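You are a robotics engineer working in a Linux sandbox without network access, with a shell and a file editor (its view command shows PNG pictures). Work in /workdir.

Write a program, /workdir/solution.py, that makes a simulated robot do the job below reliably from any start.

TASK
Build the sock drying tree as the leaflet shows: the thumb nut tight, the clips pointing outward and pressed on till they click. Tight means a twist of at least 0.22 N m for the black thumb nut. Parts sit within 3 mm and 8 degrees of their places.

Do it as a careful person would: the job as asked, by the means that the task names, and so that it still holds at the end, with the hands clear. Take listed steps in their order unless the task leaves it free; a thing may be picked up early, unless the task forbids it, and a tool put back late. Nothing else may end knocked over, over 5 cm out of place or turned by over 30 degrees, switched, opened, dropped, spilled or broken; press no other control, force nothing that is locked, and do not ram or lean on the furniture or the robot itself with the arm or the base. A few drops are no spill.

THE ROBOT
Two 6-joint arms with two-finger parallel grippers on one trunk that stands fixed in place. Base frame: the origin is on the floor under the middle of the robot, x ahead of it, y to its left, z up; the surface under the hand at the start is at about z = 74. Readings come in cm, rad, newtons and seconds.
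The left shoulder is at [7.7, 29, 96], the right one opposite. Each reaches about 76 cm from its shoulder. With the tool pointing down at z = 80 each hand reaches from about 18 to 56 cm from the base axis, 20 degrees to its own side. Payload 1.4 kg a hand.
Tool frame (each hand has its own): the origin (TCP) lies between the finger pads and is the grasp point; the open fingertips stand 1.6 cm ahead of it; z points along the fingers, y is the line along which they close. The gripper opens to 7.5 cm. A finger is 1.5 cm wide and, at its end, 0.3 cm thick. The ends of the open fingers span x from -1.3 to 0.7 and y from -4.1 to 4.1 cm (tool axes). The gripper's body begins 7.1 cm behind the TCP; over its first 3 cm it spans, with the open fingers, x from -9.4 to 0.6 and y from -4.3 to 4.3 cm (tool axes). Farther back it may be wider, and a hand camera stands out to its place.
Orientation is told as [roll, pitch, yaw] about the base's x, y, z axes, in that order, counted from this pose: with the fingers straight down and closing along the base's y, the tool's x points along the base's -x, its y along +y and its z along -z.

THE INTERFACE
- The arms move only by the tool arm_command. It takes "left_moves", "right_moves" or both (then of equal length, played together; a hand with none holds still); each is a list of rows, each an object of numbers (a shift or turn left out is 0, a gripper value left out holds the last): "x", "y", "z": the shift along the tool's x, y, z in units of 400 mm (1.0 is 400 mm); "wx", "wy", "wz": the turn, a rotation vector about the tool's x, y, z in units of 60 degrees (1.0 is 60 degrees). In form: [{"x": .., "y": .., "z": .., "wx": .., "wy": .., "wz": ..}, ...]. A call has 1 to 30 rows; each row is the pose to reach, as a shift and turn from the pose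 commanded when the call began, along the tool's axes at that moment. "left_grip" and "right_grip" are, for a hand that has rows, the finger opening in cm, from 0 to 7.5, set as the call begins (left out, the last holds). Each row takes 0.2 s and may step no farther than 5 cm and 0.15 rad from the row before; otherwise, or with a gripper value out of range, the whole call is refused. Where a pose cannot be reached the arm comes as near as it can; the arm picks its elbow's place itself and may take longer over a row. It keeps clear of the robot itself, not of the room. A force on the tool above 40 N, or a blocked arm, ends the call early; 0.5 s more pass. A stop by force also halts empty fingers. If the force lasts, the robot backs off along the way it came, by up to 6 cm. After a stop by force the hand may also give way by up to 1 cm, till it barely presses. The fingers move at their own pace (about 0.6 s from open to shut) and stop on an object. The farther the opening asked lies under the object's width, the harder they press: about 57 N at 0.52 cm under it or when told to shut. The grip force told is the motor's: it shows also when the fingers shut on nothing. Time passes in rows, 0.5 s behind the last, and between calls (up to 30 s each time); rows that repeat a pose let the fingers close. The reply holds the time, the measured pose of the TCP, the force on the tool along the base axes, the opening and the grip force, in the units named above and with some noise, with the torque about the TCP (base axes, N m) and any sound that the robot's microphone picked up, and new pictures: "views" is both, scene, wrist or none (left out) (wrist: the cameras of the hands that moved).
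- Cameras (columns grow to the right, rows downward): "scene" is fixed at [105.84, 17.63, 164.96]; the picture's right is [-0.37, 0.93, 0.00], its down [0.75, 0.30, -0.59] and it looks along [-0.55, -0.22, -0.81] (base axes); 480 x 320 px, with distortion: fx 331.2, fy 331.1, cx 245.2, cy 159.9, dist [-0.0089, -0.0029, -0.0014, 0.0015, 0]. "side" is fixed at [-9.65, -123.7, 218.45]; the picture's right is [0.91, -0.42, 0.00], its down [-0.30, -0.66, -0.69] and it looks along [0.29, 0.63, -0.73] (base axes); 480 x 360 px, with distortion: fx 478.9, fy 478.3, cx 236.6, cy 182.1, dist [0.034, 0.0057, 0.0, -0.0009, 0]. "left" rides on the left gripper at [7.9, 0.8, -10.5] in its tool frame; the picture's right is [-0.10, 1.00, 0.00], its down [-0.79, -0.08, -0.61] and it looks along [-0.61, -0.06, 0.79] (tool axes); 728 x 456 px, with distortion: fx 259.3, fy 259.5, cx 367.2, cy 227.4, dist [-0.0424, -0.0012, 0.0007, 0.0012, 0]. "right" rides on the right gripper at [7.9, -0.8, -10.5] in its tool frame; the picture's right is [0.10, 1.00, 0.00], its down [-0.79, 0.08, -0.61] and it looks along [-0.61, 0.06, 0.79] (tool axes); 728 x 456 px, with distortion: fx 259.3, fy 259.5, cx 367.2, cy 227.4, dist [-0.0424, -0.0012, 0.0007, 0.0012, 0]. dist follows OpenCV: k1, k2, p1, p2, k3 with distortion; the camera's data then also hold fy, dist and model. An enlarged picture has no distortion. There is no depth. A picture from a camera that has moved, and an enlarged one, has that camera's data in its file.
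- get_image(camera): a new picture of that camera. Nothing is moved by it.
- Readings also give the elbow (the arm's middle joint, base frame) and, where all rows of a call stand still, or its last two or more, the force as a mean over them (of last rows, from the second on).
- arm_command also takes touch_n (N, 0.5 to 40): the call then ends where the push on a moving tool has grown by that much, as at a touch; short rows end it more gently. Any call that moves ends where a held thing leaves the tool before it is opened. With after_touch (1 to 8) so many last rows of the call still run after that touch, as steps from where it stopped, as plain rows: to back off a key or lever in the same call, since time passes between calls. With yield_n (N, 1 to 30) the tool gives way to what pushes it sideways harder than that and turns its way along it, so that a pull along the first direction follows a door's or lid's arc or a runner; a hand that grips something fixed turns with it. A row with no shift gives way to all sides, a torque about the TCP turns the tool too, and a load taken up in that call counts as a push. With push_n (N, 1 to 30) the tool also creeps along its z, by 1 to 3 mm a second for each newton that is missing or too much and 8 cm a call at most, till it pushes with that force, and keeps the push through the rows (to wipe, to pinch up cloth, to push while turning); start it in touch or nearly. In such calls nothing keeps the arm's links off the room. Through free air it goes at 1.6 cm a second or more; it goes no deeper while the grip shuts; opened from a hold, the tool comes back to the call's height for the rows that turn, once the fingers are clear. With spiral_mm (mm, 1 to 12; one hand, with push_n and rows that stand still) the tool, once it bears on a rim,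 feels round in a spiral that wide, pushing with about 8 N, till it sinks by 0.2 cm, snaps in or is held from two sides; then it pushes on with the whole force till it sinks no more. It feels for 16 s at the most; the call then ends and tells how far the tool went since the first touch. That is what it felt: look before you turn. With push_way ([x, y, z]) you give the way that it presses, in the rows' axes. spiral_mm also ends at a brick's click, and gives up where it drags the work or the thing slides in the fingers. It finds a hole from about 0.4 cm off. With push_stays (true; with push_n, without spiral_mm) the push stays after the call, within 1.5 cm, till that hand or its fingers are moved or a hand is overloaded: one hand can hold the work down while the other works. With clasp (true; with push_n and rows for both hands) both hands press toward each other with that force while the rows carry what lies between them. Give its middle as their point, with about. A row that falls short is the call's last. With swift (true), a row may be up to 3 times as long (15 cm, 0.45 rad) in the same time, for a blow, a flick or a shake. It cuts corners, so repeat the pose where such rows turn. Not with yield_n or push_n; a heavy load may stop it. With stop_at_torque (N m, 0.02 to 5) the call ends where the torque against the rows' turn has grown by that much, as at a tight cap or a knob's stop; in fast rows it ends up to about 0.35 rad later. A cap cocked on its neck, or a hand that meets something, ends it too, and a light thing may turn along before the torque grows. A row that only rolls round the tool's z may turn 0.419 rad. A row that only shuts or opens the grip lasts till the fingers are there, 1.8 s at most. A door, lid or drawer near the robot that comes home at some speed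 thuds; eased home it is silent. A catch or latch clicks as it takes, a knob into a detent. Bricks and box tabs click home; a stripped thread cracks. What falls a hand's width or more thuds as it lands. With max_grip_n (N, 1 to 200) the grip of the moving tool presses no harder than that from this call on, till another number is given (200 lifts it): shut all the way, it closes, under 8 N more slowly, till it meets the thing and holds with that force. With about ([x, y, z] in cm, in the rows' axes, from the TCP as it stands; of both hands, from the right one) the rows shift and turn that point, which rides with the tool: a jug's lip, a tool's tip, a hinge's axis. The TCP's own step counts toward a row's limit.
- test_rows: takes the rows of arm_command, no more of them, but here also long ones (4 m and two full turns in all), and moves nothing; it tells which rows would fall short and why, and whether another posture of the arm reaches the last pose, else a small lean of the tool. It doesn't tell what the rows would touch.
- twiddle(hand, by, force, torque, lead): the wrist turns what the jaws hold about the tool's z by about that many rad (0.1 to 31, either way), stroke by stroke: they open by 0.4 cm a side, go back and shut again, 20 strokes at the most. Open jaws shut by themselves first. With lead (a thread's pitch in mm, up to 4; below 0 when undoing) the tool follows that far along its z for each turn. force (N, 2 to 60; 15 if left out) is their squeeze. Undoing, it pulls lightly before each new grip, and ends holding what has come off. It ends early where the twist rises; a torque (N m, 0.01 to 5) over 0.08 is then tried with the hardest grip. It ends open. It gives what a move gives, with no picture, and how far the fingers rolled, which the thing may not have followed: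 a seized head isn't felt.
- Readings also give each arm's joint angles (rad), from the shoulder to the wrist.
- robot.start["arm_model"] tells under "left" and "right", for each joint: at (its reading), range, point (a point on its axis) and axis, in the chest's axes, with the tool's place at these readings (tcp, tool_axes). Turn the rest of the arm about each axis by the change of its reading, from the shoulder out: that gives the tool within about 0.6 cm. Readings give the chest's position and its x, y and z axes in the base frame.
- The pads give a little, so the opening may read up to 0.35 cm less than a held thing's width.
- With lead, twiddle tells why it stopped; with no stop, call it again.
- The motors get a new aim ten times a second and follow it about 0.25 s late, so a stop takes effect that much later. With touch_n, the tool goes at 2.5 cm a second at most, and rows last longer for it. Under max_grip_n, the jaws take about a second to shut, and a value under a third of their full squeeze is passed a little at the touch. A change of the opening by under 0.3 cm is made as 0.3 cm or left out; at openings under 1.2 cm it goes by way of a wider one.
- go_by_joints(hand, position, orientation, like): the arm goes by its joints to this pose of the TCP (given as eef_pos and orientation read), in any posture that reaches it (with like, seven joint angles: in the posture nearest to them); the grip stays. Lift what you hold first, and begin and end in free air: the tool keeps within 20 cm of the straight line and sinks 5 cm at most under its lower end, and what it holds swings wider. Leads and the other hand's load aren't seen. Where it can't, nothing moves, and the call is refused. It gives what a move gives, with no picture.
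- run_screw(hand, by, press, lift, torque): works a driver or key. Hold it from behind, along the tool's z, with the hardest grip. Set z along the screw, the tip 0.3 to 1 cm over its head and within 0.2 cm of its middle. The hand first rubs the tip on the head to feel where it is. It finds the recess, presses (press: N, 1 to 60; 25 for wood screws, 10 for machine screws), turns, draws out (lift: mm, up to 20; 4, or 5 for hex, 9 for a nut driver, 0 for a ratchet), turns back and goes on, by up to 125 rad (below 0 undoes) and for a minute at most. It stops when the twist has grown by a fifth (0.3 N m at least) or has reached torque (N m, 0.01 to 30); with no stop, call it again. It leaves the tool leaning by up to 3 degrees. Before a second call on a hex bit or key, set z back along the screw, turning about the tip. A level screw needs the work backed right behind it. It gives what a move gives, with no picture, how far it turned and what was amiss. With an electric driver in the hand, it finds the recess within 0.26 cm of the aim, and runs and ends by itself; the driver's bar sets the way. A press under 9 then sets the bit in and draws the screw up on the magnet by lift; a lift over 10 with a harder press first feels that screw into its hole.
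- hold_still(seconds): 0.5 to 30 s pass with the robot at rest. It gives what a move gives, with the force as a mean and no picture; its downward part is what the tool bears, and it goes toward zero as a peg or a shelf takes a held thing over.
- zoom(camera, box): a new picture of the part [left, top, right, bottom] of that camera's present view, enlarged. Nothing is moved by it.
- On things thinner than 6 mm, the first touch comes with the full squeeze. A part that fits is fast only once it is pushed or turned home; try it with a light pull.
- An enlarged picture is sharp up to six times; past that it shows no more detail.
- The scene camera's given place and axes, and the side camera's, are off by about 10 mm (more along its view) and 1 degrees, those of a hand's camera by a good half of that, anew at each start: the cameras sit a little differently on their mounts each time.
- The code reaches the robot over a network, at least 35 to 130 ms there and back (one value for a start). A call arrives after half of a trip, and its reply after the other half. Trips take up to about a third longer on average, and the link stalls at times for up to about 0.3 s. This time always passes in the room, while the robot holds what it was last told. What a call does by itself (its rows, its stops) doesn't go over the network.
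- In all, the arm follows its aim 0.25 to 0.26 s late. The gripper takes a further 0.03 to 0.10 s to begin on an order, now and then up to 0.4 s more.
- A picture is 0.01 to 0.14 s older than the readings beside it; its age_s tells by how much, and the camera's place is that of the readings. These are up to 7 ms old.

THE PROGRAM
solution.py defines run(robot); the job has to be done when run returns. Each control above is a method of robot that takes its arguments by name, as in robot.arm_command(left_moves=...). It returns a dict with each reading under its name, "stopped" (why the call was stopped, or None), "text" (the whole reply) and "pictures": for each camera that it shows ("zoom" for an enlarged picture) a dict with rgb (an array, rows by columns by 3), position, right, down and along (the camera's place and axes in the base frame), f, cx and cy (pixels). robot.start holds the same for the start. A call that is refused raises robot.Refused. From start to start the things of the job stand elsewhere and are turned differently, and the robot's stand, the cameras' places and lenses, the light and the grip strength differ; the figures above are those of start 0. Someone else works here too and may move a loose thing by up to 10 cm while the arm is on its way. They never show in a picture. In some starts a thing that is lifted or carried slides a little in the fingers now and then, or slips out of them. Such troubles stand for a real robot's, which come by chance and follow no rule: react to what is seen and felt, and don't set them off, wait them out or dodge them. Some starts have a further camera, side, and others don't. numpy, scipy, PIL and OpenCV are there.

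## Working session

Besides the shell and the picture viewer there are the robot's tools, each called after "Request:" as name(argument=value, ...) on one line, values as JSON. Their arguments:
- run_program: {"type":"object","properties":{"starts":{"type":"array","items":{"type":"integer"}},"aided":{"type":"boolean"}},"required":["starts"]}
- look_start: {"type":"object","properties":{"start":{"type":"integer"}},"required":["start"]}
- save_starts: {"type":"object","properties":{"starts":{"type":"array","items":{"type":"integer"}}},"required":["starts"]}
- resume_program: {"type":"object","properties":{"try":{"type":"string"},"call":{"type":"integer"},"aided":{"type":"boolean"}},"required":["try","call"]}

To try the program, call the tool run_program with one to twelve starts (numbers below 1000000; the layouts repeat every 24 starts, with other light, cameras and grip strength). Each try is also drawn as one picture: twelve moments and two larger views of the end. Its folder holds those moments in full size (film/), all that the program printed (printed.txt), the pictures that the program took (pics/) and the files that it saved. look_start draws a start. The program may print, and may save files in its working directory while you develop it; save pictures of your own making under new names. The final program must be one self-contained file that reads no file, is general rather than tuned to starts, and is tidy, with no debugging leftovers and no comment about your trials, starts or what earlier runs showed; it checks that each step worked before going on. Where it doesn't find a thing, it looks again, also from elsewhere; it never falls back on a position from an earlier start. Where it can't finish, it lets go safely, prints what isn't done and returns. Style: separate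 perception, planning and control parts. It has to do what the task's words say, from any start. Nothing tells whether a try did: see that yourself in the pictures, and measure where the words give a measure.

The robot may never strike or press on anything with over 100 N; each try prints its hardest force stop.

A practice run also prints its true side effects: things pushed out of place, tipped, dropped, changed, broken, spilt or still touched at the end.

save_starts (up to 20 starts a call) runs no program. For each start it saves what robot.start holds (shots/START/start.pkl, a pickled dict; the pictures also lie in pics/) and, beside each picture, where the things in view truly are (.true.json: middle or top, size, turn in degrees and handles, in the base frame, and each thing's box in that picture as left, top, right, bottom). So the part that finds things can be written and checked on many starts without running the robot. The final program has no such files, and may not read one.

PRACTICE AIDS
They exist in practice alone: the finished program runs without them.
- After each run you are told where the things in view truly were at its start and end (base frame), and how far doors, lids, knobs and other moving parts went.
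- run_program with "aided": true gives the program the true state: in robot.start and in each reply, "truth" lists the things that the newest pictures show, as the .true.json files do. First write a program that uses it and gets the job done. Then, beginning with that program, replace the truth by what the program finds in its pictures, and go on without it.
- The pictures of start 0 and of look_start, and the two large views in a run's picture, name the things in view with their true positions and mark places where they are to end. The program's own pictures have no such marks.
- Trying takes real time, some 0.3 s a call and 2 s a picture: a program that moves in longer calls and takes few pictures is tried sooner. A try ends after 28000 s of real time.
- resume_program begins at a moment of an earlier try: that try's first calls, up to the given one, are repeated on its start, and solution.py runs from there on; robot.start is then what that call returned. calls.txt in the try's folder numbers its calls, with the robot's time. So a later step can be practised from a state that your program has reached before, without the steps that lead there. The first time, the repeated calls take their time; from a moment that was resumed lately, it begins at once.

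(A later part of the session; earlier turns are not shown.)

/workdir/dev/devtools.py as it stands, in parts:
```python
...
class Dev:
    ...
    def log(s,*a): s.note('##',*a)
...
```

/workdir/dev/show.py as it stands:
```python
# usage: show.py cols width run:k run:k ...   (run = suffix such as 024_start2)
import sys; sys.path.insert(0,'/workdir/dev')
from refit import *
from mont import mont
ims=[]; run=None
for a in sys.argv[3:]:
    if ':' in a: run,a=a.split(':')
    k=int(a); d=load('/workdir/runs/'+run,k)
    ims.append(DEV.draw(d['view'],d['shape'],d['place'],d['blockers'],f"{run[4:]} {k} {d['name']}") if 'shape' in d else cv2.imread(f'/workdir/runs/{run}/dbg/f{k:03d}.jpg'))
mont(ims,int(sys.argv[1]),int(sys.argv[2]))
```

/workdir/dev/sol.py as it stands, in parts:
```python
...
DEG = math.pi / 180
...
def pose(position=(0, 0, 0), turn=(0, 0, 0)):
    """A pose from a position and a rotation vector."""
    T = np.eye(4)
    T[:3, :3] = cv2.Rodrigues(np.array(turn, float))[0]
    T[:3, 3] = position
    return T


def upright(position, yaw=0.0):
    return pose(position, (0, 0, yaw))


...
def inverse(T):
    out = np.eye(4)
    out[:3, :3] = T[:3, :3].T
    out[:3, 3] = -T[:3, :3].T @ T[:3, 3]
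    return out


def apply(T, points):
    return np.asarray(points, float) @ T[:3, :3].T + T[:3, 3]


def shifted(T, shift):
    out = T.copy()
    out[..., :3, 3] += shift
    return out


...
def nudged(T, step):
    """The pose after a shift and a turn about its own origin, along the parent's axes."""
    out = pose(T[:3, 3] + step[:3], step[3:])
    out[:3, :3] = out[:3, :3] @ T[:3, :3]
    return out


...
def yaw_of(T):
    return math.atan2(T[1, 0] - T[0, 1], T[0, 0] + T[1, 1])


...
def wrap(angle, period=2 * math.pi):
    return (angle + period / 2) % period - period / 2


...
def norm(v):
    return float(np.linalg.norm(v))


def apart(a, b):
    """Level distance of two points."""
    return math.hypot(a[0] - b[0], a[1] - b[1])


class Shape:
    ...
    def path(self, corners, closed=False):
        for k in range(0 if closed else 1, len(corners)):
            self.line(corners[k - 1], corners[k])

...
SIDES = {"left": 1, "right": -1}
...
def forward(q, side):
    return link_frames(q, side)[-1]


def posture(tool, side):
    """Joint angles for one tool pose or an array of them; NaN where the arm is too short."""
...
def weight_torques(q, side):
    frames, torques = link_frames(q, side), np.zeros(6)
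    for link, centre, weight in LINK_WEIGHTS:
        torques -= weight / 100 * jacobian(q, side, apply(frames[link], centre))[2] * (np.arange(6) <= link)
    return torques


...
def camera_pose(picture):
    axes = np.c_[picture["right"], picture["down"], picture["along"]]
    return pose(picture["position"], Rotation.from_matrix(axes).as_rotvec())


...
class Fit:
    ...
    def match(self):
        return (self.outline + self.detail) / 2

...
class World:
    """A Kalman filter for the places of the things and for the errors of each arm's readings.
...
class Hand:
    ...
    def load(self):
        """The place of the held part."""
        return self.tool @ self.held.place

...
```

```bash
cd /workdir && cat > dev/t_gauge.py <<'E'
import sys,pickle,glob,json,re,os; sys.path.insert(0,'/workdir/dev')
from sol import *
np.set_printoptions(precision=2,suppress=True,linewidth=200)
NAME={'stand':'stand','drip':'drip','hub':'hub','arm':'arm','clamp':'clamp','clip':'clip'}
out={}
for run in sorted(glob.glob('/workdir/runs/032_*')+glob.glob('/workdir/runs/028_*')):
    s=int(run.split('start')[1]); lay=s%24
    truth=[t for f in glob.glob(f'/workdir/shots/{lay}/pics/*.true.json') for t in json.load(open(f))['things']]
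    cks=sorted(glob.glob(run+'/dbg/ck*.pkl')); ck=pickle.load(open(cks[-1],'rb'))
    cams={}
    for f in glob.glob(run+'/pics/*.json'):
        d=json.load(open(f)); cams[(d['f'],d['cx'],d['cy'])]=d
    hand=None; data={'left':[],'right':[]}; moved=[]
    for l in open(run+'/dbg/log.txt'):
        m=re.match(r'\s*\d+ (move|ease) ([lr]) ',l)
        if m: hand={'l':'left','r':'right'}[m[2]]
        m=re.match(r'\s*\d+ ## grasp .*?\[([^\]]*)\]',l)
        if m: lastg=np.array(m[1].split(),float)
        if '## gripped' in l: moved.append(lastg)
        m=re.match(r'\s*\d+ fit (\d+) (?:new )?(stand|drip|hub|arm|clamp|clip)(?: collar)? OK seen \S+ out (\S+) det (\S+)',l)
        if m and float(m[3])>0.88 and float(m[4])>0.85:
            p=pickle.load(open(f'{run}/dbg/f{int(m[1]):03d}.pkl','rb')); L=p['lens']; c=cams.get((L[1][0],L[2][0],L[2][1]))
            if c is None or p['place'][2,3]>75.5: continue
            off={'arm':4.3,'clip':2.2}.get(m[2],0); mid=apply(p['place'],(off,0,0))
            if any(apart(mid,g)<1.5 for g in moved): continue
            t=min((t for t in truth if m[2] in t['name']),key=lambda t:apart(t['centre'],mid))
            if apart(t['centre'],mid)>5.5 or (off and abs(wrap(yaw_of(p['place'])-t['yaw']*DEG))>8*DEG): continue
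            if m[2]=='stand' and moved: continue
            H=[h for h in ck['hands'] if h['name']==hand][0]
            q=posture(camera_pose(c)@inverse(H['given_mount']),SIDES[hand])
            data[hand].append((q,inverse(L[0])@p['place']@pose((off,0,0)),upright((*t['centre'][:2],74),t['yaw']*DEG),m[2]))
    out[s]=dict(data=data,errors=ck['errors'],mounts=ck['mounts'])
pickle.dump(out,open('/tmp/gauge.pkl','wb')); print({s:[len(v) for v in o['data'].values()] for s,o in out.items()})
E
python3 dev/t_gauge.py; cat > dev/t_gauge2.py <<'E'
import sys,pickle; sys.path.insert(0,'/workdir/dev')
from sol import *
from scipy.optimize import least_squares
np.set_printoptions(precision=1,suppress=True,linewidth=200,floatmode='fixed',sign=' ')
out=pickle.load(open('/tmp/gauge.pkl','rb')); res={}
for s in sorted(out,key=lambda s:s%24):
  o=out[s]
  for n,side in SIDES.items():
    D=o['data'][n]; Q=np.array([d[0] for d in D]); rel=np.array([d[1] for d in D]); tr=np.array([d[2] for d in D]); W=np.array([weight_torques(q,side) for q in Q])
    sl=np.array([d[3] in('arm','clip') for d in D]); dist=np.linalg.norm(rel[:,:3,3],axis=1); ray=rel[:,:3,3]/dist[:,None]
    def f(x,raw=False):
        cam=shifted(forward(Q+x[:6]*DEG+W*(World.SAG_MEAN*(1+x[6:12])),side),x[12:15])@nudged(o['mounts'][n],x[15:21]*[1,1,1,DEG,DEG,DEG])
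        pr=np.linalg.inv(cam)@tr; e=pr[:,:3,3]-rel[:,:3,3]; dp=(e*ray).sum(1); lat=e-dp[:,None]*ray
        if raw: return np.median(np.linalg.norm(lat,axis=1))*10
        w=cam@rel; yaw=wrap(np.arctan2(w[:,1,0],w[:,0,0])-np.arctan2(tr[:,1,0],tr[:,0,0]))/DEG*sl
        return np.r_[(lat/(0.07+0.002*dist[:,None])).ravel(),dp/(0.1+0.03*dist),yaw/0.8,x[:6]/3,x[6:12]/0.8,x[12:15]/2,x[15:18]/0.08,x[18:21]/0.3]
    r=least_squares(f,np.zeros(21)); r=least_squares(f,r.x,loss='soft_l1'); x=r.x; res[s,n]=x
    print(f'{s%24:2d}',n[0],'d',x[:6],'base',x[12:15],'res %.1f'%f(x,True),'| mine',o['errors'][n][:6]/DEG)
pickle.dump(res,open('/tmp/gauge2.pkl','wb'))
E
python3 dev/t_gauge2.py
```

```text
{13: [34, 17], 14: [26, 13], 15: [33, 16], 16: [36, 16], 17: [28, 21], 18: [26, 10], 19: [25, 21], 21: [32, 14], 22: [26, 18], 23: [23, 13], 4: [36, 14], 8: [34, 16], 101: [7, 21], 102: [38, 18], 103: [37, 17], 105: [31, 19], 106: [22, 25], 107: [35, 18], 108: [21, 27], 116: [28, 19], 96: [29, 17], 97: [30, 20], 98: [31, 23], 99: [23, 18]}
 0 l d [-0.1 -1.1  1.3  0.7  0.0  0.1] base [ 1.0  0.0  0.4] res 0.6 | mine [ 1.3 -1.0  0.6  1.2  0.1  0.2]
 0 r d [ 0.4 -1.0  0.4 -1.7 -0.6 -1.9] base [-0.3  0.2  0.1] res 0.9 | mine [ 1.9 -0.5 -0.5 -1.4 -0.7 -1.7]
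 1 l d [-0.3 -1.3  1.0 -2.1  0.9 -2.6] base [-0.2  0.1  0.2] res 0.9 | mine [-1.4 -0.1 -0.8 -1.3  1.0 -2.2]
 1 r d [ 0.4 -1.2  1.2  0.2 -1.1  2.8] base [ 0.9 -0.0  0.2] res 0.6 | mine [-1.1 -1.6  1.1  0.7 -0.9  2.5]
 2 l d [-0.2 -1.0  0.0 -0.6  0.2 -0.4] base [-0.1  0.1 -0.0] res 0.6 | mine [-0.9 -0.5 -0.5 -0.3  0.3 -0.5]
 2 r d [-0.2 -1.6  1.4  0.6  0.5 -2.6] base [ 1.1  0.3  0.2] res 1.0 | mine [-0.9 -0.8  0.2  0.9  0.5 -2.6]
 3 l d [ 0.1 -2.0  1.0 -4.9 -0.5 -4.9] base [-1.4  0.3  0.1] res 0.9 | mine [-2.3 -0.7 -0.4 -4.0 -0.4 -4.4]
 3 r d [-0.2  2.7  0.3 -2.0 -2.8  0.6] base [-0.8  0.2  2.3] res 12.7 | mine [-3.0 -1.3  0.7  2.1 -1.7  1.8]
 4 l d [-0.3 -1.1  0.8  0.8  0.3 -1.5] base [ 0.9  0.1  0.2] res 0.8 | mine [-0.8 -0.8  0.4  1.2  0.3 -1.4]
 4 r d [ 0.1 -0.9  0.1  3.8  0.5  1.1] base [ 1.8 -0.3 -0.4] res 1.3 | mine [-1.0 -0.7  0.3  3.1  0.3  0.7]
 5 l d [-0.7 -1.0  1.2  1.2  1.9  1.8] base [ 1.2  0.0 -0.0] res 1.1 | mine [-0.3 -1.8  1.0  1.5  2.4  2.2]
 5 r d [-0.2 -1.0  0.6  0.7  0.3  6.2] base [ 0.6 -0.1 -0.0] res 0.5 | mine [-0.6 -0.6  0.5  1.2  0.4  5.8]
 6 l d [-0.1 -1.4  1.0 -3.0  0.0 -1.0] base [-0.7 -0.0  0.2] res 0.9 | mine [-0.3 -1.3  0.3 -2.4  0.1 -0.8]
 6 r d [-0.2 -0.5  1.2 -1.9  1.7 -1.7] base [ 0.3 -0.2  1.0] res 1.0 | mine [-0.8 -0.3 -0.2 -1.2  1.5 -2.0]
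 7 l d [-0.6 -0.9  0.1  3.0  1.0  1.3] base [ 1.4 -0.1  0.0] res 0.8 | mine [-0.3 -0.3 -0.3  2.9  1.0  1.4]
 7 r d [ 0.5 -2.0  1.2  1.7 -1.1  0.6] base [ 1.3  0.1 -0.0] res 0.9 | mine [ 0.7 -0.6  0.2  2.0 -1.0  0.5]
 8 l d [ 0.1 -0.9  0.6  1.5 -0.6  2.1] base [ 1.2 -0.1  0.1] res 0.8 | mine [ 1.2 -0.3  0.0  1.7 -0.4  2.3]
 8 r d [ 0.7 -1.1  0.5 -1.6 -1.1  3.0] base [-0.3 -0.2  0.2] res 0.5 | mine [ 1.4 -1.6  0.6 -1.2 -1.0  2.9]
 9 l d [ 0.3 -1.1  0.1 -2.8 -2.4  1.2] base [-0.9  0.4  0.1] res 0.7 | mine [-2.6 -1.3  0.2 -2.6 -2.4  1.6]
 9 r d [ 0.5 -1.6  0.2  5.3 -1.3 -1.6] base [ 2.5  0.2 -0.2] res 1.0 | mine [-2.6 -0.5  0.0  4.8 -1.6 -1.4]
10 l d [-0.2 -0.7  0.2 -1.2  0.3 -0.4] base [-0.2  0.3  0.2] res 0.7 | mine [ 0.1 -0.6 -0.2 -0.7  0.3  0.1]
10 r d [-0.1 -1.0  0.6 -1.2  0.6 -0.1] base [-0.1 -0.1  0.1] res 0.9 | mine [-0.2 -0.9  0.2 -0.9  0.4 -0.1]
11 l d [ 0.3 -1.5  1.6 -3.5 -1.4 -1.6] base [-0.4  0.3  0.5] res 0.7 | mine [-0.2 -1.2  0.2 -2.1 -1.2 -1.6]
11 r d [ 0.6 -1.1  1.4 -1.7 -2.1 -0.1] base [ 0.1  0.2  0.6] res 0.9 | mine [ 0.0 -1.0  0.4 -0.7 -2.2  0.1]
12 l d [-0.7 -0.7 -0.2 -0.4  1.9  1.0] base [-0.0 -0.1 -0.1] res 0.5 | mine [-0.5 -0.6 -0.3 -0.2  2.0  1.1]
12 r d [ 0.2 -1.6  0.9 -1.5 -0.1  1.9] base [-0.1 -0.3  0.0] res 0.9 | mine [ 0.2 -1.4  0.5 -1.2 -0.2  2.0]
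13 l d [ 0.2 -1.1  0.8  1.0 -0.6 -0.3] base [ 0.9 -0.1  0.2] res 0.8 | mine [ 1.4 -0.6  0.0  1.3 -0.5 -0.2]
13 r d [ 0.3 -1.4  1.0 -2.0 -0.9  3.4] base [-0.3 -0.1  0.3] res 1.0 | mine [ 1.2 -1.2  0.3 -1.5 -0.8  3.4]
14 l d [-0.4 -1.5  1.8  1.2 -0.2  2.0] base [ 1.8 -0.1  0.7] res 1.0 | mine [ 0.8 -1.2  0.5  2.0 -0.1  2.3]
14 r d [-0.5 -0.8  1.1 -0.5  1.3 -0.7] base [ 0.7  0.0  0.5] res 0.6 | mine [ 0.6 -0.7  0.2  0.0  1.3 -0.5]
15 l d [-0.0 -2.1  0.3  5.2  0.6 -2.5] base [ 2.3 -0.3 -0.3] res 1.1 | mine [ 1.2 -0.5  0.4  4.4  0.2 -2.8]
15 r d [ 0.5 -2.3  2.4 -0.7 -1.4 -2.8] base [ 1.1  0.4  0.7] res 0.8 | mine [ 1.8 -1.7  1.1  0.2 -1.3 -2.8]
16 l d [-0.1 -1.3  0.8 -1.1  0.5  0.3] base [ 0.1 -0.1  0.3] res 0.8 | mine [-1.5 -0.6 -0.1 -0.6  0.6  0.4]
16 r d [ 0.4 -1.1  0.5  2.4 -1.3  0.8] base [ 1.4  0.0 -0.3] res 0.6 | mine [-0.8 -0.7  0.4  2.0 -1.3  0.9]
17 l d [ 0.8 -0.9  0.9  2.0 -3.4  0.1] base [ 1.5  0.4  0.1] res 0.8 | mine [ 2.2 -0.6  0.0  2.7 -3.1  0.3]
17 r d [-0.4 -1.0  1.1 -1.8  0.9 -3.0] base [ 0.2  0.2  0.4] res 0.8 | mine [ 1.0 -1.8  1.2 -1.7  0.4 -3.1]
18 l d [-0.4 -1.2  0.5 -3.6  0.5 -1.4] base [-1.1  0.2  0.2] res 0.6 | mine [ 0.1 -0.3 -1.0 -2.8  0.5 -1.3]
18 r d [ 0.3 -2.8  1.0 -5.3 -1.0 -3.0] base [-1.9  0.6 -0.6] res 0.8 | mine [ 0.9 -1.4  0.4 -5.1 -0.6 -2.9]
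19 l d [-0.2 -0.9  0.8 -4.1  0.6 -0.5] base [-1.2 -0.1  0.4] res 0.6 | mine [-2.7 -0.2 -0.9 -2.5  0.7 -0.1]
19 r d [ 0.6 -0.4 -0.0  3.0  0.3  2.5] base [ 1.7 -0.4  0.4] res 1.4 | mine [-2.9 -1.0  0.7  2.9  0.7  1.9]
20 l d [-0.6 -1.0  0.9  1.0  1.8 -0.7] base [ 1.1 -0.2  0.4] res 1.1 | mine [-0.3 -0.4 -0.2  1.3  1.7 -0.4]
20 r d [-0.2 -1.2  0.7  0.2  0.8  1.1] base [ 0.6 -0.2  0.3] res 0.7 | mine [-0.1 -1.2  0.4  0.5  0.8  0.9]
21 l d [-0.3 -1.2  0.8  0.9  1.2  1.5] base [ 1.0 -0.3  0.2] res 0.6 | mine [ 0.2 -0.7  0.2  1.2  1.3  1.5]
21 r d [ 0.2 -1.0  0.6 -1.2 -0.5  0.7] base [-0.1 -0.1  0.2] res 0.6 | mine [ 1.2 -1.2  0.4 -0.9 -0.5  1.0]
22 l d [-0.1 -1.4  0.2 -3.9  0.1 -0.9] base [-1.4  0.0  0.2] res 0.8 | mine [-2.3 -0.8 -0.5 -3.6  0.0 -0.6]
22 r d [ 0.0 -1.0  1.6  0.5  0.1  0.9] base [ 1.2 -0.1  0.5] res 0.7 | mine [-2.6 -1.2  1.0  0.9 -0.1  0.7]
23 l d [ 0.0 -1.7  1.4  0.3 -0.8  0.0] base [ 1.0  0.2  0.2] res 0.8 | mine [-0.3 -1.0  0.4  0.9 -0.6  0.2]
23 r d [-0.4 -0.6  1.3  1.1  1.3 -0.8] base [ 1.3 -0.1  0.5] res 0.7 | mine [-0.8 -0.9  0.7  1.6  0.9 -0.8]
```

```bash
cd /workdir && python3 dev/show.py 2 728 032_start101:139 143 144 147; grep "## cal" runs/032_start101/dbg/log.txt | cut -c1-170; for r in runs/032_* runs/028_*; do echo $r $(awk '/## mount drip/{f=1} f&&/## offset/{l=$0} /## confirm drip/{if(f){sub(/.*offset/,"",l); sub(/\] .*/,"]",l); c=$0; sub(/.*(seen|False)/,"",c); sub(/\] .*/,"]",c); print l, c; exit}}' $r/dbg/log.txt); done; sed -n 1,200p src/c_parts.py | grep -n "def stand_shape" -A22
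```

```text
 113 ## cal left [-1.35 -1.69  1.18  1.2   2.16  0.75  0.    0.03  0.11 -0.04  0.46  0.  ] mount [ 0.68  0.55 -0.63  0.33 -0.01  0.11] bias [ 1.25 -1.1   1.16  0.97 -0.54
 113 ## cal right [-1.89 -1.6  -1.    2.16  0.48  4.28  0.    0.21  0.03 -0.02  0.67  0.  ] mount [ 0.23  0.07 -0.54 -0.05 -0.14 -0.79] bias [-0.98 -1.9  -0.91  2.1   0.3
1089 ## cal left [-0.31 -1.77  0.96  1.47  2.38  2.17  0.    0.1   0.01  0.07  0.84  0.  ] mount [ 0.69  0.5  -0.68  0.35  0.08 -0.2 ] bias [ 1.34 -3.95  0.19 -1.46 -1.05
1089 ## cal right [-0.64 -0.58  0.56  1.21  0.38  5.82  0.    0.07 -0.16  0.64 -0.15  0.  ] mount [ 0.26  0.11 -0.62  0.21 -0.15 -0.79] bias [-1.04 -9.   10.49 -6.79 -3.2
runs/032_start101 [0.02 0.02 0.23] [-0.09 0.82 2.35]
runs/032_start102 [-0.04 0.13 0.22] [-0.37 1.12 2.41]
runs/032_start103 [-0.04 0.01 0.17] [-0.47 -0. 2.38]
runs/032_start105 [-0.09 0.04 0.24] [-0.65 0.11 2.41]
runs/032_start106 [-0.02 0.01 0.19] [-0.12 0.2 2.23]
runs/032_start107 [-0.01 -0.04 0.2 ] [-0.83 -0.4 2.71]
runs/032_start108 [-0.03 -0.03 0.18] [0.33 0.05 2.44]
runs/032_start116 [-0.04 -0.04 0.14] [-0.23 -0.42 2.21]
runs/032_start96 [-0.07 -0.01 0.19] [-2. -0.71 3.51]
runs/032_start97 [-0.04 0.03 0.17] [-0.6 0.25 2.24]
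runs/032_start98 [0.09 0.04 0.22] [1.36 1.48 3.56]
runs/032_start99 [-0.04 -0.03 0.15] [-0.41 -0.17 2.26]
runs/028_start13 [-0. 0.02 0.15] 227 ## confirm drip collar True [-0.05 0.31 2.11]
runs/028_start14 [-0.07 -0.01 0.19] 264 ## confirm drip collar True [-1.73 -1.74 3.52]
runs/028_start15 [-0.12 0. 0.21] 232 ## confirm drip collar True [-2.06 -0.63 3.64]
runs/028_start16 [-0.05 -0.01 0.15] 224 ## confirm drip collar True [-0.46 0.02 2.04]
runs/028_start17 [-0.01 0.04 0.22] 248 ## confirm drip collar True [-0.74 0.33 2.54]
runs/028_start18 [-0.05 0.07 0.17] 222 ## confirm drip collar True [-1.47 0.77 2.95]
runs/028_start19 [-0.05 0.04 0.17] 261 ## confirm drip collar True [-0.22 0.6 2.45]
runs/028_start21 [-0.04 -0.05 0.22] 239 ## confirm drip collar True [-0.44 -0.49 2.32]
runs/028_start22 [-0.11 0.02 0.16] 248 ## confirm drip collar True [-1.17 0.45 2.33]
runs/028_start23 [-0.13 0.02 0.23] 261 ## confirm drip collar True [-2.15 -0.61 3.57]
runs/028_start4 [0.02 0.08 0.22] 237 ## confirm drip collar True [0.15 0.91 2.15]
runs/028_start8 [-0.03 -0.02 0.15] 200 ## confirm drip collar True [-0.08 -0.09 2.14]
14:def stand_shape():
15-    shape = Shape("grey", 0.3, coloured_up_to=BASE_TOP - 0.01)
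16-    shape.rounded_disc(8.0, 0, BASE_TOP, 0.3)
17-    shape.spacing = 0.2
18-    shape.rod(0.785, BASE_TOP, POST_TOP)
19-    shape.ring(0.785, BASE_TOP + 0.03)
20-    shape.ring(0.785, POST_TOP)
21-    shape.cylinder(0.55, POST_TOP, HEX_TOP)
22-    shape.rod(0.29, HEX_TOP + 0.1, STUD_TOP - 0.15)
23-    shape.ring(0.18, STUD_TOP)
24-    return shape
25-
26-
27-def drip_shape():
28-    shape = Shape("white", 0.3)
29-    section = ((6.15, 1.22), (5.885, 1.22), (5.88, 0.0), (5.59, 0.42))
30-    for radius, z in section:
31-        shape.ring(radius, z)
32-    for k in range(20):
33-        shape.hull([r * heading(a * 18 * DEG) + z * UP for a in (k, k + 1) for r, z in section])
34-    shape.cylinder(5.88, 0, 0.42)
35-    shape.spacing = 0.2
36-    shape.rod(1.49, 0.42, 3.0)
```

View /workdir/v.png

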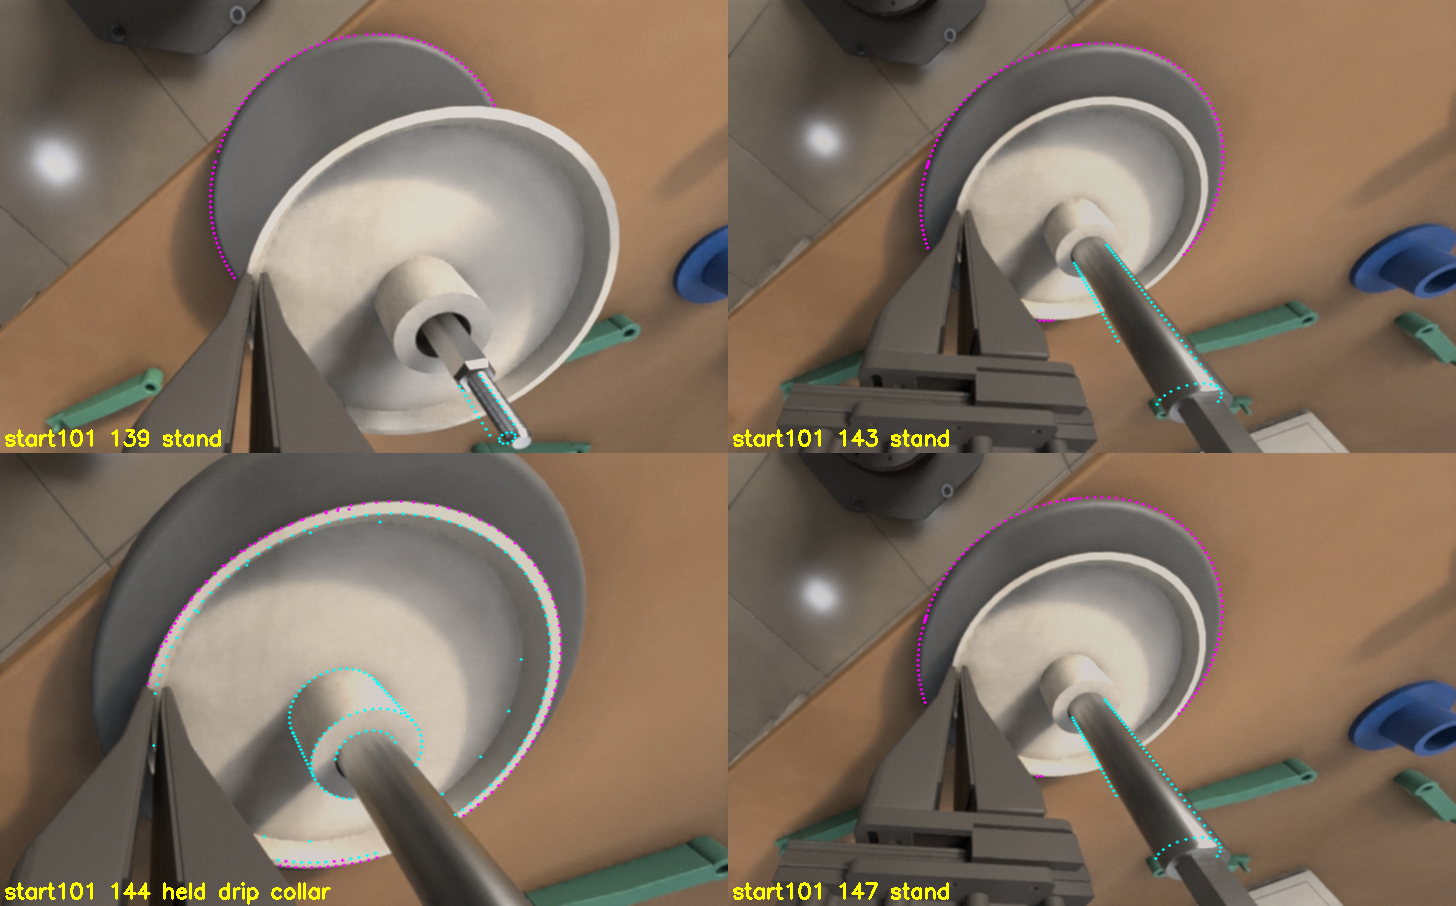

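```bash
cd /workdir && wc -l src/*.py && cat src/d_robot.py src/f_world.py
```

```text
   118 src/a_geom.py
   120 src/b_shape.py
   201 src/c_parts.py
   113 src/d_robot.py
   381 src/e_vision.py
   195 src/f_world.py
   256 src/g_eyes.py
   413 src/h_plan.py
   177 src/i_hand.py
   549 src/j_job.py
  2523 total
# ======================================================================================
# The robot's build: kinematics, and the hand's shape for seeing and for keeping clear
# ======================================================================================

SIDES = {"left": 1, "right": -1}
SHOULDER = np.array([6.0, 30.0, 96.0])
SHOULDER_OFFSET, UPPER_ARM, FOREARM, WRIST, ELBOW_BEND = 2.0, 26.4, 25.22, 7.39, 0.2402
TOOL_OFFSET = np.array([4.4, 0.0, 16.63])
JOINT_LOW = np.array([-2.58, -1.536, 0.42, -1.536, -1.536, -2.059])
JOINT_HIGH = np.array([2.58, 2.059, 3.054, 1.536, 1.536, 2.059])
JOINT_AXES = ((2, 1), (1, 1), (1, 1), (1, 1), (0, -1), (2, 1))      # axis of the link's frame, sense
STIFFNESS = np.array([80.0, 75.0, 80.0, 14.0, 10.0, 10.0])          # N m a rad
FRICTION_LAG = np.array([3, 8, 6.5, 3.5, 4.5, 5.5]) * 1e-3          # how far a moving joint trails its aim
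LINK_WEIGHTS = ((1, (0, 0, 13), 15.0), (2, (0, 0, 12.6), 10.0), (4, (0, 0, 0), 8.5), (6, (-4.4, 0, -9), 7.0))
BODY = [block(pose(), 0, 160, 7), block(pose((5.3, 0, 0)), 83, 89, 0, 12, 46),     # trunk, beam, shoulders
        *(block(pose((6, 30 * side, 0)), 89, 100, 7.5) for side in SIDES.values())]

OPEN, FINGER_FRONT, FINGER_TIP, PAD = 7.5, 0.62, 1.62, 1.1
FINGER_SECTIONS = ((FINGER_TIP, -0.55, 0.3), (0.38, -1.67, 0.505), (-1.06, -2.55, 0.754), (-4.96, -5.75, 2.38),
                   (-7.1, -9.4, 2.8))                               # z, x of the back, thickness


def shoulder(side):
    return SHOULDER * (1, side, 1)


def within_reach(point):
    return min(apart(point, shoulder(side)) for side in SIDES.values()) < 80


def link_frames(q, side):
    """Frames of the six joints and of the tool, for one posture or an array of them."""
    q = np.asarray(q, float) + (0, 0, -ELBOW_BEND, ELBOW_BEND, 0, 0)
    origins = (shoulder(side), (SHOULDER_OFFSET, 0, 0), UPPER_ARM * UP, FOREARM * UP, WRIST * UP, (0, 0, 0))
    frames, frame = [], np.eye(4)
    for k, (axis, sense) in enumerate(JOINT_AXES):
        step = np.broadcast_to(pose(origins[k]), q.shape[:-1] + (4, 4)).copy()
        i, j, angle = (axis + 1) % 3, (axis + 2) % 3, sense * q[..., k]
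        step[..., i, i] = step[..., j, j] = np.cos(angle)
        step[..., j, i], step[..., i, j] = np.sin(angle), -np.sin(angle)
        frame = frame @ step
        frames.append(frame)
    return frames + [frame @ pose(TOOL_OFFSET)]


def forward(q, side):
    return link_frames(q, side)[-1]


def posture(tool, side):
    """Joint angles for one tool pose or an array of them; NaN where the arm is too short."""
    x, z = tool[..., :3, 0], tool[..., :3, 2]
    wrist = tool[..., :3, 3] - tool[..., :3, :3] @ TOOL_OFFSET - shoulder(side)
    swing = np.arctan2(wrist[..., 1], wrist[..., 0])
    out = np.stack([np.cos(swing), np.sin(swing), 0 * swing], -1)
    pitch = np.arctan2((z * out).sum(-1), z[..., 2]) % (2 * math.pi)
    ahead = (wrist * out).sum(-1) - SHOULDER_OFFSET - WRIST * np.sin(pitch)
    above = wrist[..., 2] - WRIST * np.cos(pitch)
    cosine = (ahead ** 2 + above ** 2 - UPPER_ARM ** 2 - FOREARM ** 2) / (2 * UPPER_ARM * FOREARM)
    bend = np.arccos(np.where(np.abs(cosine) < 1, cosine, np.nan))
    lean = np.arctan2(ahead, above) - np.arctan2(FOREARM * np.sin(bend), UPPER_ARM + FOREARM * np.cos(bend))
    sideways = np.arcsin(np.clip((z * np.cross(UP, out)).sum(-1), -1, 1))
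    x_unrolled = out * np.cos(pitch)[..., None] - UP * np.sin(pitch)[..., None]
    roll = np.arctan2((x * np.cross(z, x_unrolled)).sum(-1), (x * x_unrolled).sum(-1))
    return np.stack([swing, lean, bend + ELBOW_BEND, pitch - lean - bend - ELBOW_BEND, sideways, roll], -1)


def jacobian(q, side, point):
    """How a point that rides with the tool shifts and turns with each joint."""
    frames = link_frames(q, side)
    axes = np.array([sense * frame[:3, axis] for frame, (axis, sense) in zip(frames, JOINT_AXES)])
    levers = point - np.array([frame[:3, 3] for frame in frames[:6]])
    return np.vstack([np.cross(axes, levers).T, axes.T])


def weight_torques(q, side):
    frames, torques = link_frames(q, side), np.zeros(6)
    for link, centre, weight in LINK_WEIGHTS:
        torques -= weight / 100 * jacobian(q, side, apply(frames[link], centre))[2] * (np.arange(6) <= link)
    return torques


@lru_cache(maxsize=32)
def hand_shape(opening):
    shape = Shape("dark", 0.12)
    for sign in (1, -1):
        slices = [[(x, sign * (opening / 2 + y), z) for x in (FINGER_FRONT, back) for y in (thickness, 0)]
                  for z, back, thickness in FINGER_SECTIONS]
        for low, high in zip(slices, slices[1:]):
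            shape.hull(low + high)
        shape.path([corners[0] for corners in slices[:4]])
        shape.path([corners[3] for corners in slices[:3]])
        shape.line(*[(FINGER_FRONT, sign * (opening / 2 + y), FINGER_TIP) for y in (0.02, 0.22)])
    shape.prism([(x, y) for x in (-9.4, 0.7) for y in (-6.5, 6.5)], -18, -5.7)
    return shape


@lru_cache(maxsize=32)
def hand_balls(opening, side):
    """Centres and radii of balls that cover the hand and its camera, in the tool frame."""
    balls = []
    z, back, thickness = np.array(FINGER_SECTIONS[::-1]).T
    for level in (FINGER_TIP, 0.7, -0.5, -1.8, -3.1, -4.4, -5.7):
        rear, outer = np.interp(level, z, back), np.interp(level, z, thickness)
        for x in np.linspace(rear, FINGER_FRONT, 2 + int(-rear / 1.5)):
            balls += [(x, sign * (opening / 2 + outer), level, 0.0) for sign in (1, -1)]
    wide = max(3.2, opening / 2 + 1.3)
    balls += [(x, y, -8.4, 1.8) for x in (-0.6, -3.1, -5.6, -8.1) for y in np.linspace(-wide, wide, 4)]
    balls += [(-4.4, 0, -11.5, 3.8), (-4.4, 0, -16.6, 5.0), (-4.4, 0, -21, 9.5)]
    balls += [(x, 0.5 * side, -12.2, 1.5) for x in (0.5, 2.8, 5.1)] + [(8.5, 0.8 * side, -11.3, 2.2)]
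    return np.array(balls)


def lies_flat(place):
    return tilt_of(place) < 5 * DEG and place[2, 3] < TABLE + 0.9


def laid_flat(kind, place, floor=TABLE):
    """The upright place on a floor with the same heading, and with the part's middle over the same spot."""
    return upright((*apply(place, kind.middle)[:2], floor), math.atan2(*place[1::-1, 0])) @ pose((-kind.middle[0], 0, 0))


@dataclass(eq=False)
class Thing:
    kind: Kind
    place: np.ndarray
    slot: slice                 # its share of the estimator's state
    mounted: bool = False
    seat: "Seat" = None
    sightings: int = 0

    @property
    def middle(self):
        return apply(self.place, self.kind.middle)

    @property
    def askew(self):
        """Whether it is neither in the tree nor flat on the table."""
        return not self.mounted and self.kind is not STAND and not lies_flat(self.place)

    @property
    def sits(self):
        """Whether it is on its seat; the nut may still be at the top of its thread."""
        miss = self.seat.miss(self.place)
        turn = norm(miss[3:] if self.kind.slender else miss[3:5])
        return norm(miss[:2]) < 0.3 and -0.3 < miss[2] < 0.3 + THREAD * (self.kind is NUT) and turn < 8 * DEG


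@dataclass(eq=False)
class Seat:
    """A place in the tree, with the heights above it at which the part's bore has to find something."""
    anchor: Thing
    offset: np.ndarray
    gates: list

    @property
    def place(self):
        return self.anchor.place @ self.offset

    def miss(self, place):
        """The shift and turn of a place from the seat, along the seat's axes."""
        return between(np.eye(4), inverse(self.place) @ place)


class World:
    """A Kalman filter for the places of the things and for the errors of each arm's readings.

    An arm's true joint angles are the readings plus an offset, a sag under its own weight, and a
    wobble that fades as it moves on. Its camera sits a little off the given mount.
    """

    OFFSET, SAG, WOBBLE, MOUNT, PER_ARM, MOST_THINGS = 0, 6, 12, 18, 24, 24
    SAG_MEAN = np.array([0, 0.04, 0.06, 0.4, 0.4, 0]) * DEG
    WOBBLE_SIZE = np.array([0.08, 0.08, 0.08, 0.13, 0.13, 0.15]) * DEG
    PLAY = {HUB: ((0.03, 0.03, 0.01), np.array([0.7, 0.7, 2.5]) * DEG)}
    OTHER_PLAY = ((0.03, 0.03, 0.02), np.array([0.3, 0.3, 2.5]) * DEG)

    def __init__(self, mounts):
        self.mounts, self.things = dict(mounts), []
        self.errors = {name: np.r_[np.zeros(6), self.SAG_MEAN, np.zeros(6)] for name in SIDES}
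        arm = np.r_[np.array([1, 1.5, 1.5, 2.5, 2, 2]) * DEG, self.SAG_MEAN * 0.8, self.WOBBLE_SIZE, [0.4] * 3, [0.6 * DEG] * 3]
        self.covariance = np.diag(np.r_[arm, arm, np.zeros(6 * self.MOST_THINGS)] ** 2)
        self.table = None

    def _share(self, name, part):
        first = self.PER_ARM * list(SIDES).index(name) + part
        return slice(first, first + 6)

    def joint_errors(self, name, q):
        offset, sag, wobble = self.errors[name].reshape(3, 6)
        return offset + sag * weight_torques(q, SIDES[name]) + wobble

    def tool(self, name, q):
        """The true pose of the tool at these readings."""
        return forward(q + self.joint_errors(name, q), SIDES[name])

    def arm_moved(self, name, change):
        if change > 3e-3:
            kept, wobble = 0.9 * math.exp(-change / 0.25), self._share(name, self.WOBBLE)
            self.errors[name][self.WOBBLE:] *= kept
            self.covariance[wobble] *= kept
            self.covariance[:, wobble] *= kept
            self.covariance[wobble, wobble] += np.diag((1 - kept ** 2) * self.WOBBLE_SIZE ** 2)

    def loose(self, kind=None):
        return [thing for thing in self.things if not thing.mounted and kind in (None, thing.kind)]

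    def mounted(self, kind):
        return [thing for thing in self.things if thing.mounted and thing.kind is kind]

    @property
    def missing(self):
        """The kinds of which not every part is known."""
        return [kind for kind in KINDS if sum(thing.kind is kind for thing in self.things) < kind.count]

    def blocks(self, without=()):
        return [each for thing in self.things if thing not in without for each in thing.kind.blocks(thing.place)]

    def props(self, kind, place, without=None):
        """Whether another thing is near enough to bear a part at this place."""
        others = self.blocks([without])
        return bool(others) and distances(apply(place, kind.probes), others).min() < 1.2

    def must_lie_flat(self, kind, place, without=None):
        """A part that seems a little tilted lies flat all the same unless something props it."""
        return lies_flat(place) or tilt_of(place) < 20 * DEG and not self.props(kind, place, without)

    def free_seats(self, kind):
        anchor_kind, offsets, gates = MOUNTS[kind]
        seats = [Seat(anchor, offset, gates) for anchor in self.mounted(anchor_kind) for offset in offsets]
        return [seat for seat in seats if all(apart(seat.place[:3, 3], thing.place[:3, 3]) > 1 for thing in self.mounted(kind))]

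    def riders(self, anchor):
        """All that is mounted on a thing, and on that in turn."""
        direct = [thing for thing in self.things if thing.seat and thing.seat.anchor is anchor]
        return direct + [rider for thing in direct for rider in self.riders(thing)]

    def add(self, kind, place, shifts, turns, seat=None):
        taken = {thing.slot.start for thing in self.things}
        first = next(k for k in range(2 * self.PER_ARM, len(self.covariance), 6) if k not in taken)
        thing = Thing(kind, place, slice(first, first + 6), seat is not None, seat)
        self.covariance[thing.slot] = self.covariance[:, thing.slot] = 0
        self.things.append(thing)
        if seat:
            self._tie(thing)
        self.doubt(thing, shifts, turns)
        return thing

    def _tie(self, thing):
        """Makes a mounted part share the errors of what it is on."""
        anchor = thing.seat.anchor
        carry = lever(thing.place[:3, 3] - anchor.place[:3, 3])
        self.covariance[thing.slot] = carry @ self.covariance[anchor.slot]
        self.covariance[:, thing.slot] = self.covariance[:, anchor.slot] @ carry.T

    def reseat(self, thing):
        """Forgets all but the turn of a mounted part, and of those on it: each is on its seat, within its play."""
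        for each in [thing] + self.riders(thing):
            miss = each.seat.miss(each.place)
            each.place = each.seat.place @ upright(miss[2] * (each.kind is NUT) * UP, miss[5])
            self._tie(each)
            self.covariance[each.slot, each.slot] += self._variance(each, *self.PLAY.get(each.kind, self.OTHER_PLAY))

    def _variance(self, thing, shifts, turns):
        turn_shows = thing.askew or any(each.kind.period for each in [thing] + self.riders(thing))
        return np.diag(np.r_[shifts, turns[:2], turns[2] * turn_shows] ** 2)

    def doubt(self, thing, shifts, turns):
        """Allows for a move of a thing with all that is on it, by so much along and about the base's axes."""
        carry = np.zeros((len(self.covariance), 6))
        for each in [thing] + self.riders(thing):
            carry[each.slot] = lever(each.place[:3, 3] - thing.place[:3, 3])
        self.covariance += carry @ self._variance(thing, shifts, turns) @ carry.T

    def _sensitivity(self, name, q, thing):
        """How each state shifts and turns the thing, or else the fingers, in the eyes of a camera."""
        rows, tool = np.zeros((6, len(self.covariance))), self.tool(name, q)
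        point = (thing.place if thing else tool)[:3, 3]
        rows[:, self._share(name, self.MOUNT)] = -lever(point - (tool @ self.mounts[name])[:3, 3]) @ np.kron(np.eye(2), tool[:3, :3])
        if thing:
            joints = jacobian(q + self.joint_errors(name, q), SIDES[name], point)
            rows[:, self._share(name, self.OFFSET)] = rows[:, self._share(name, self.WOBBLE)] = -joints
            rows[:, self._share(name, self.SAG)] = -joints * weight_torques(q, SIDES[name])
            rows[:, thing.slot] = np.eye(6)
        return rows

    def spread(self, name, q, thing=None):
        rows = self._sensitivity(name, q, thing)
        return rows @ self.covariance @ rows.T

    def learn(self, name, q, fit, thing=None):
        """Takes in the fit of a thing, or else of the fingers, seen from the hand's camera."""
        rows = self._sensitivity(name, q, thing)
        miss = between(thing.place if thing else self.tool(name, q), fit.place)
        cross = self.covariance @ rows.T
        gain = cross @ np.linalg.inv(np.eye(6) + fit.information @ rows @ cross)
        change = gain @ (fit.information @ miss + fit.pull)
        self.covariance -= gain @ fit.information @ cross.T
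        self.covariance = (self.covariance + self.covariance.T) / 2
        for arm in SIDES:
            self.errors[arm] += change[self._share(arm, 0).start:self._share(arm, self.MOUNT).start]
            self.mounts[arm] = nudged(self.mounts[arm], change[self._share(arm, self.MOUNT)])
        for each in self.things:
            each.place = nudged(each.place, change[each.slot])
        if thing:
            thing.sightings += 1
```

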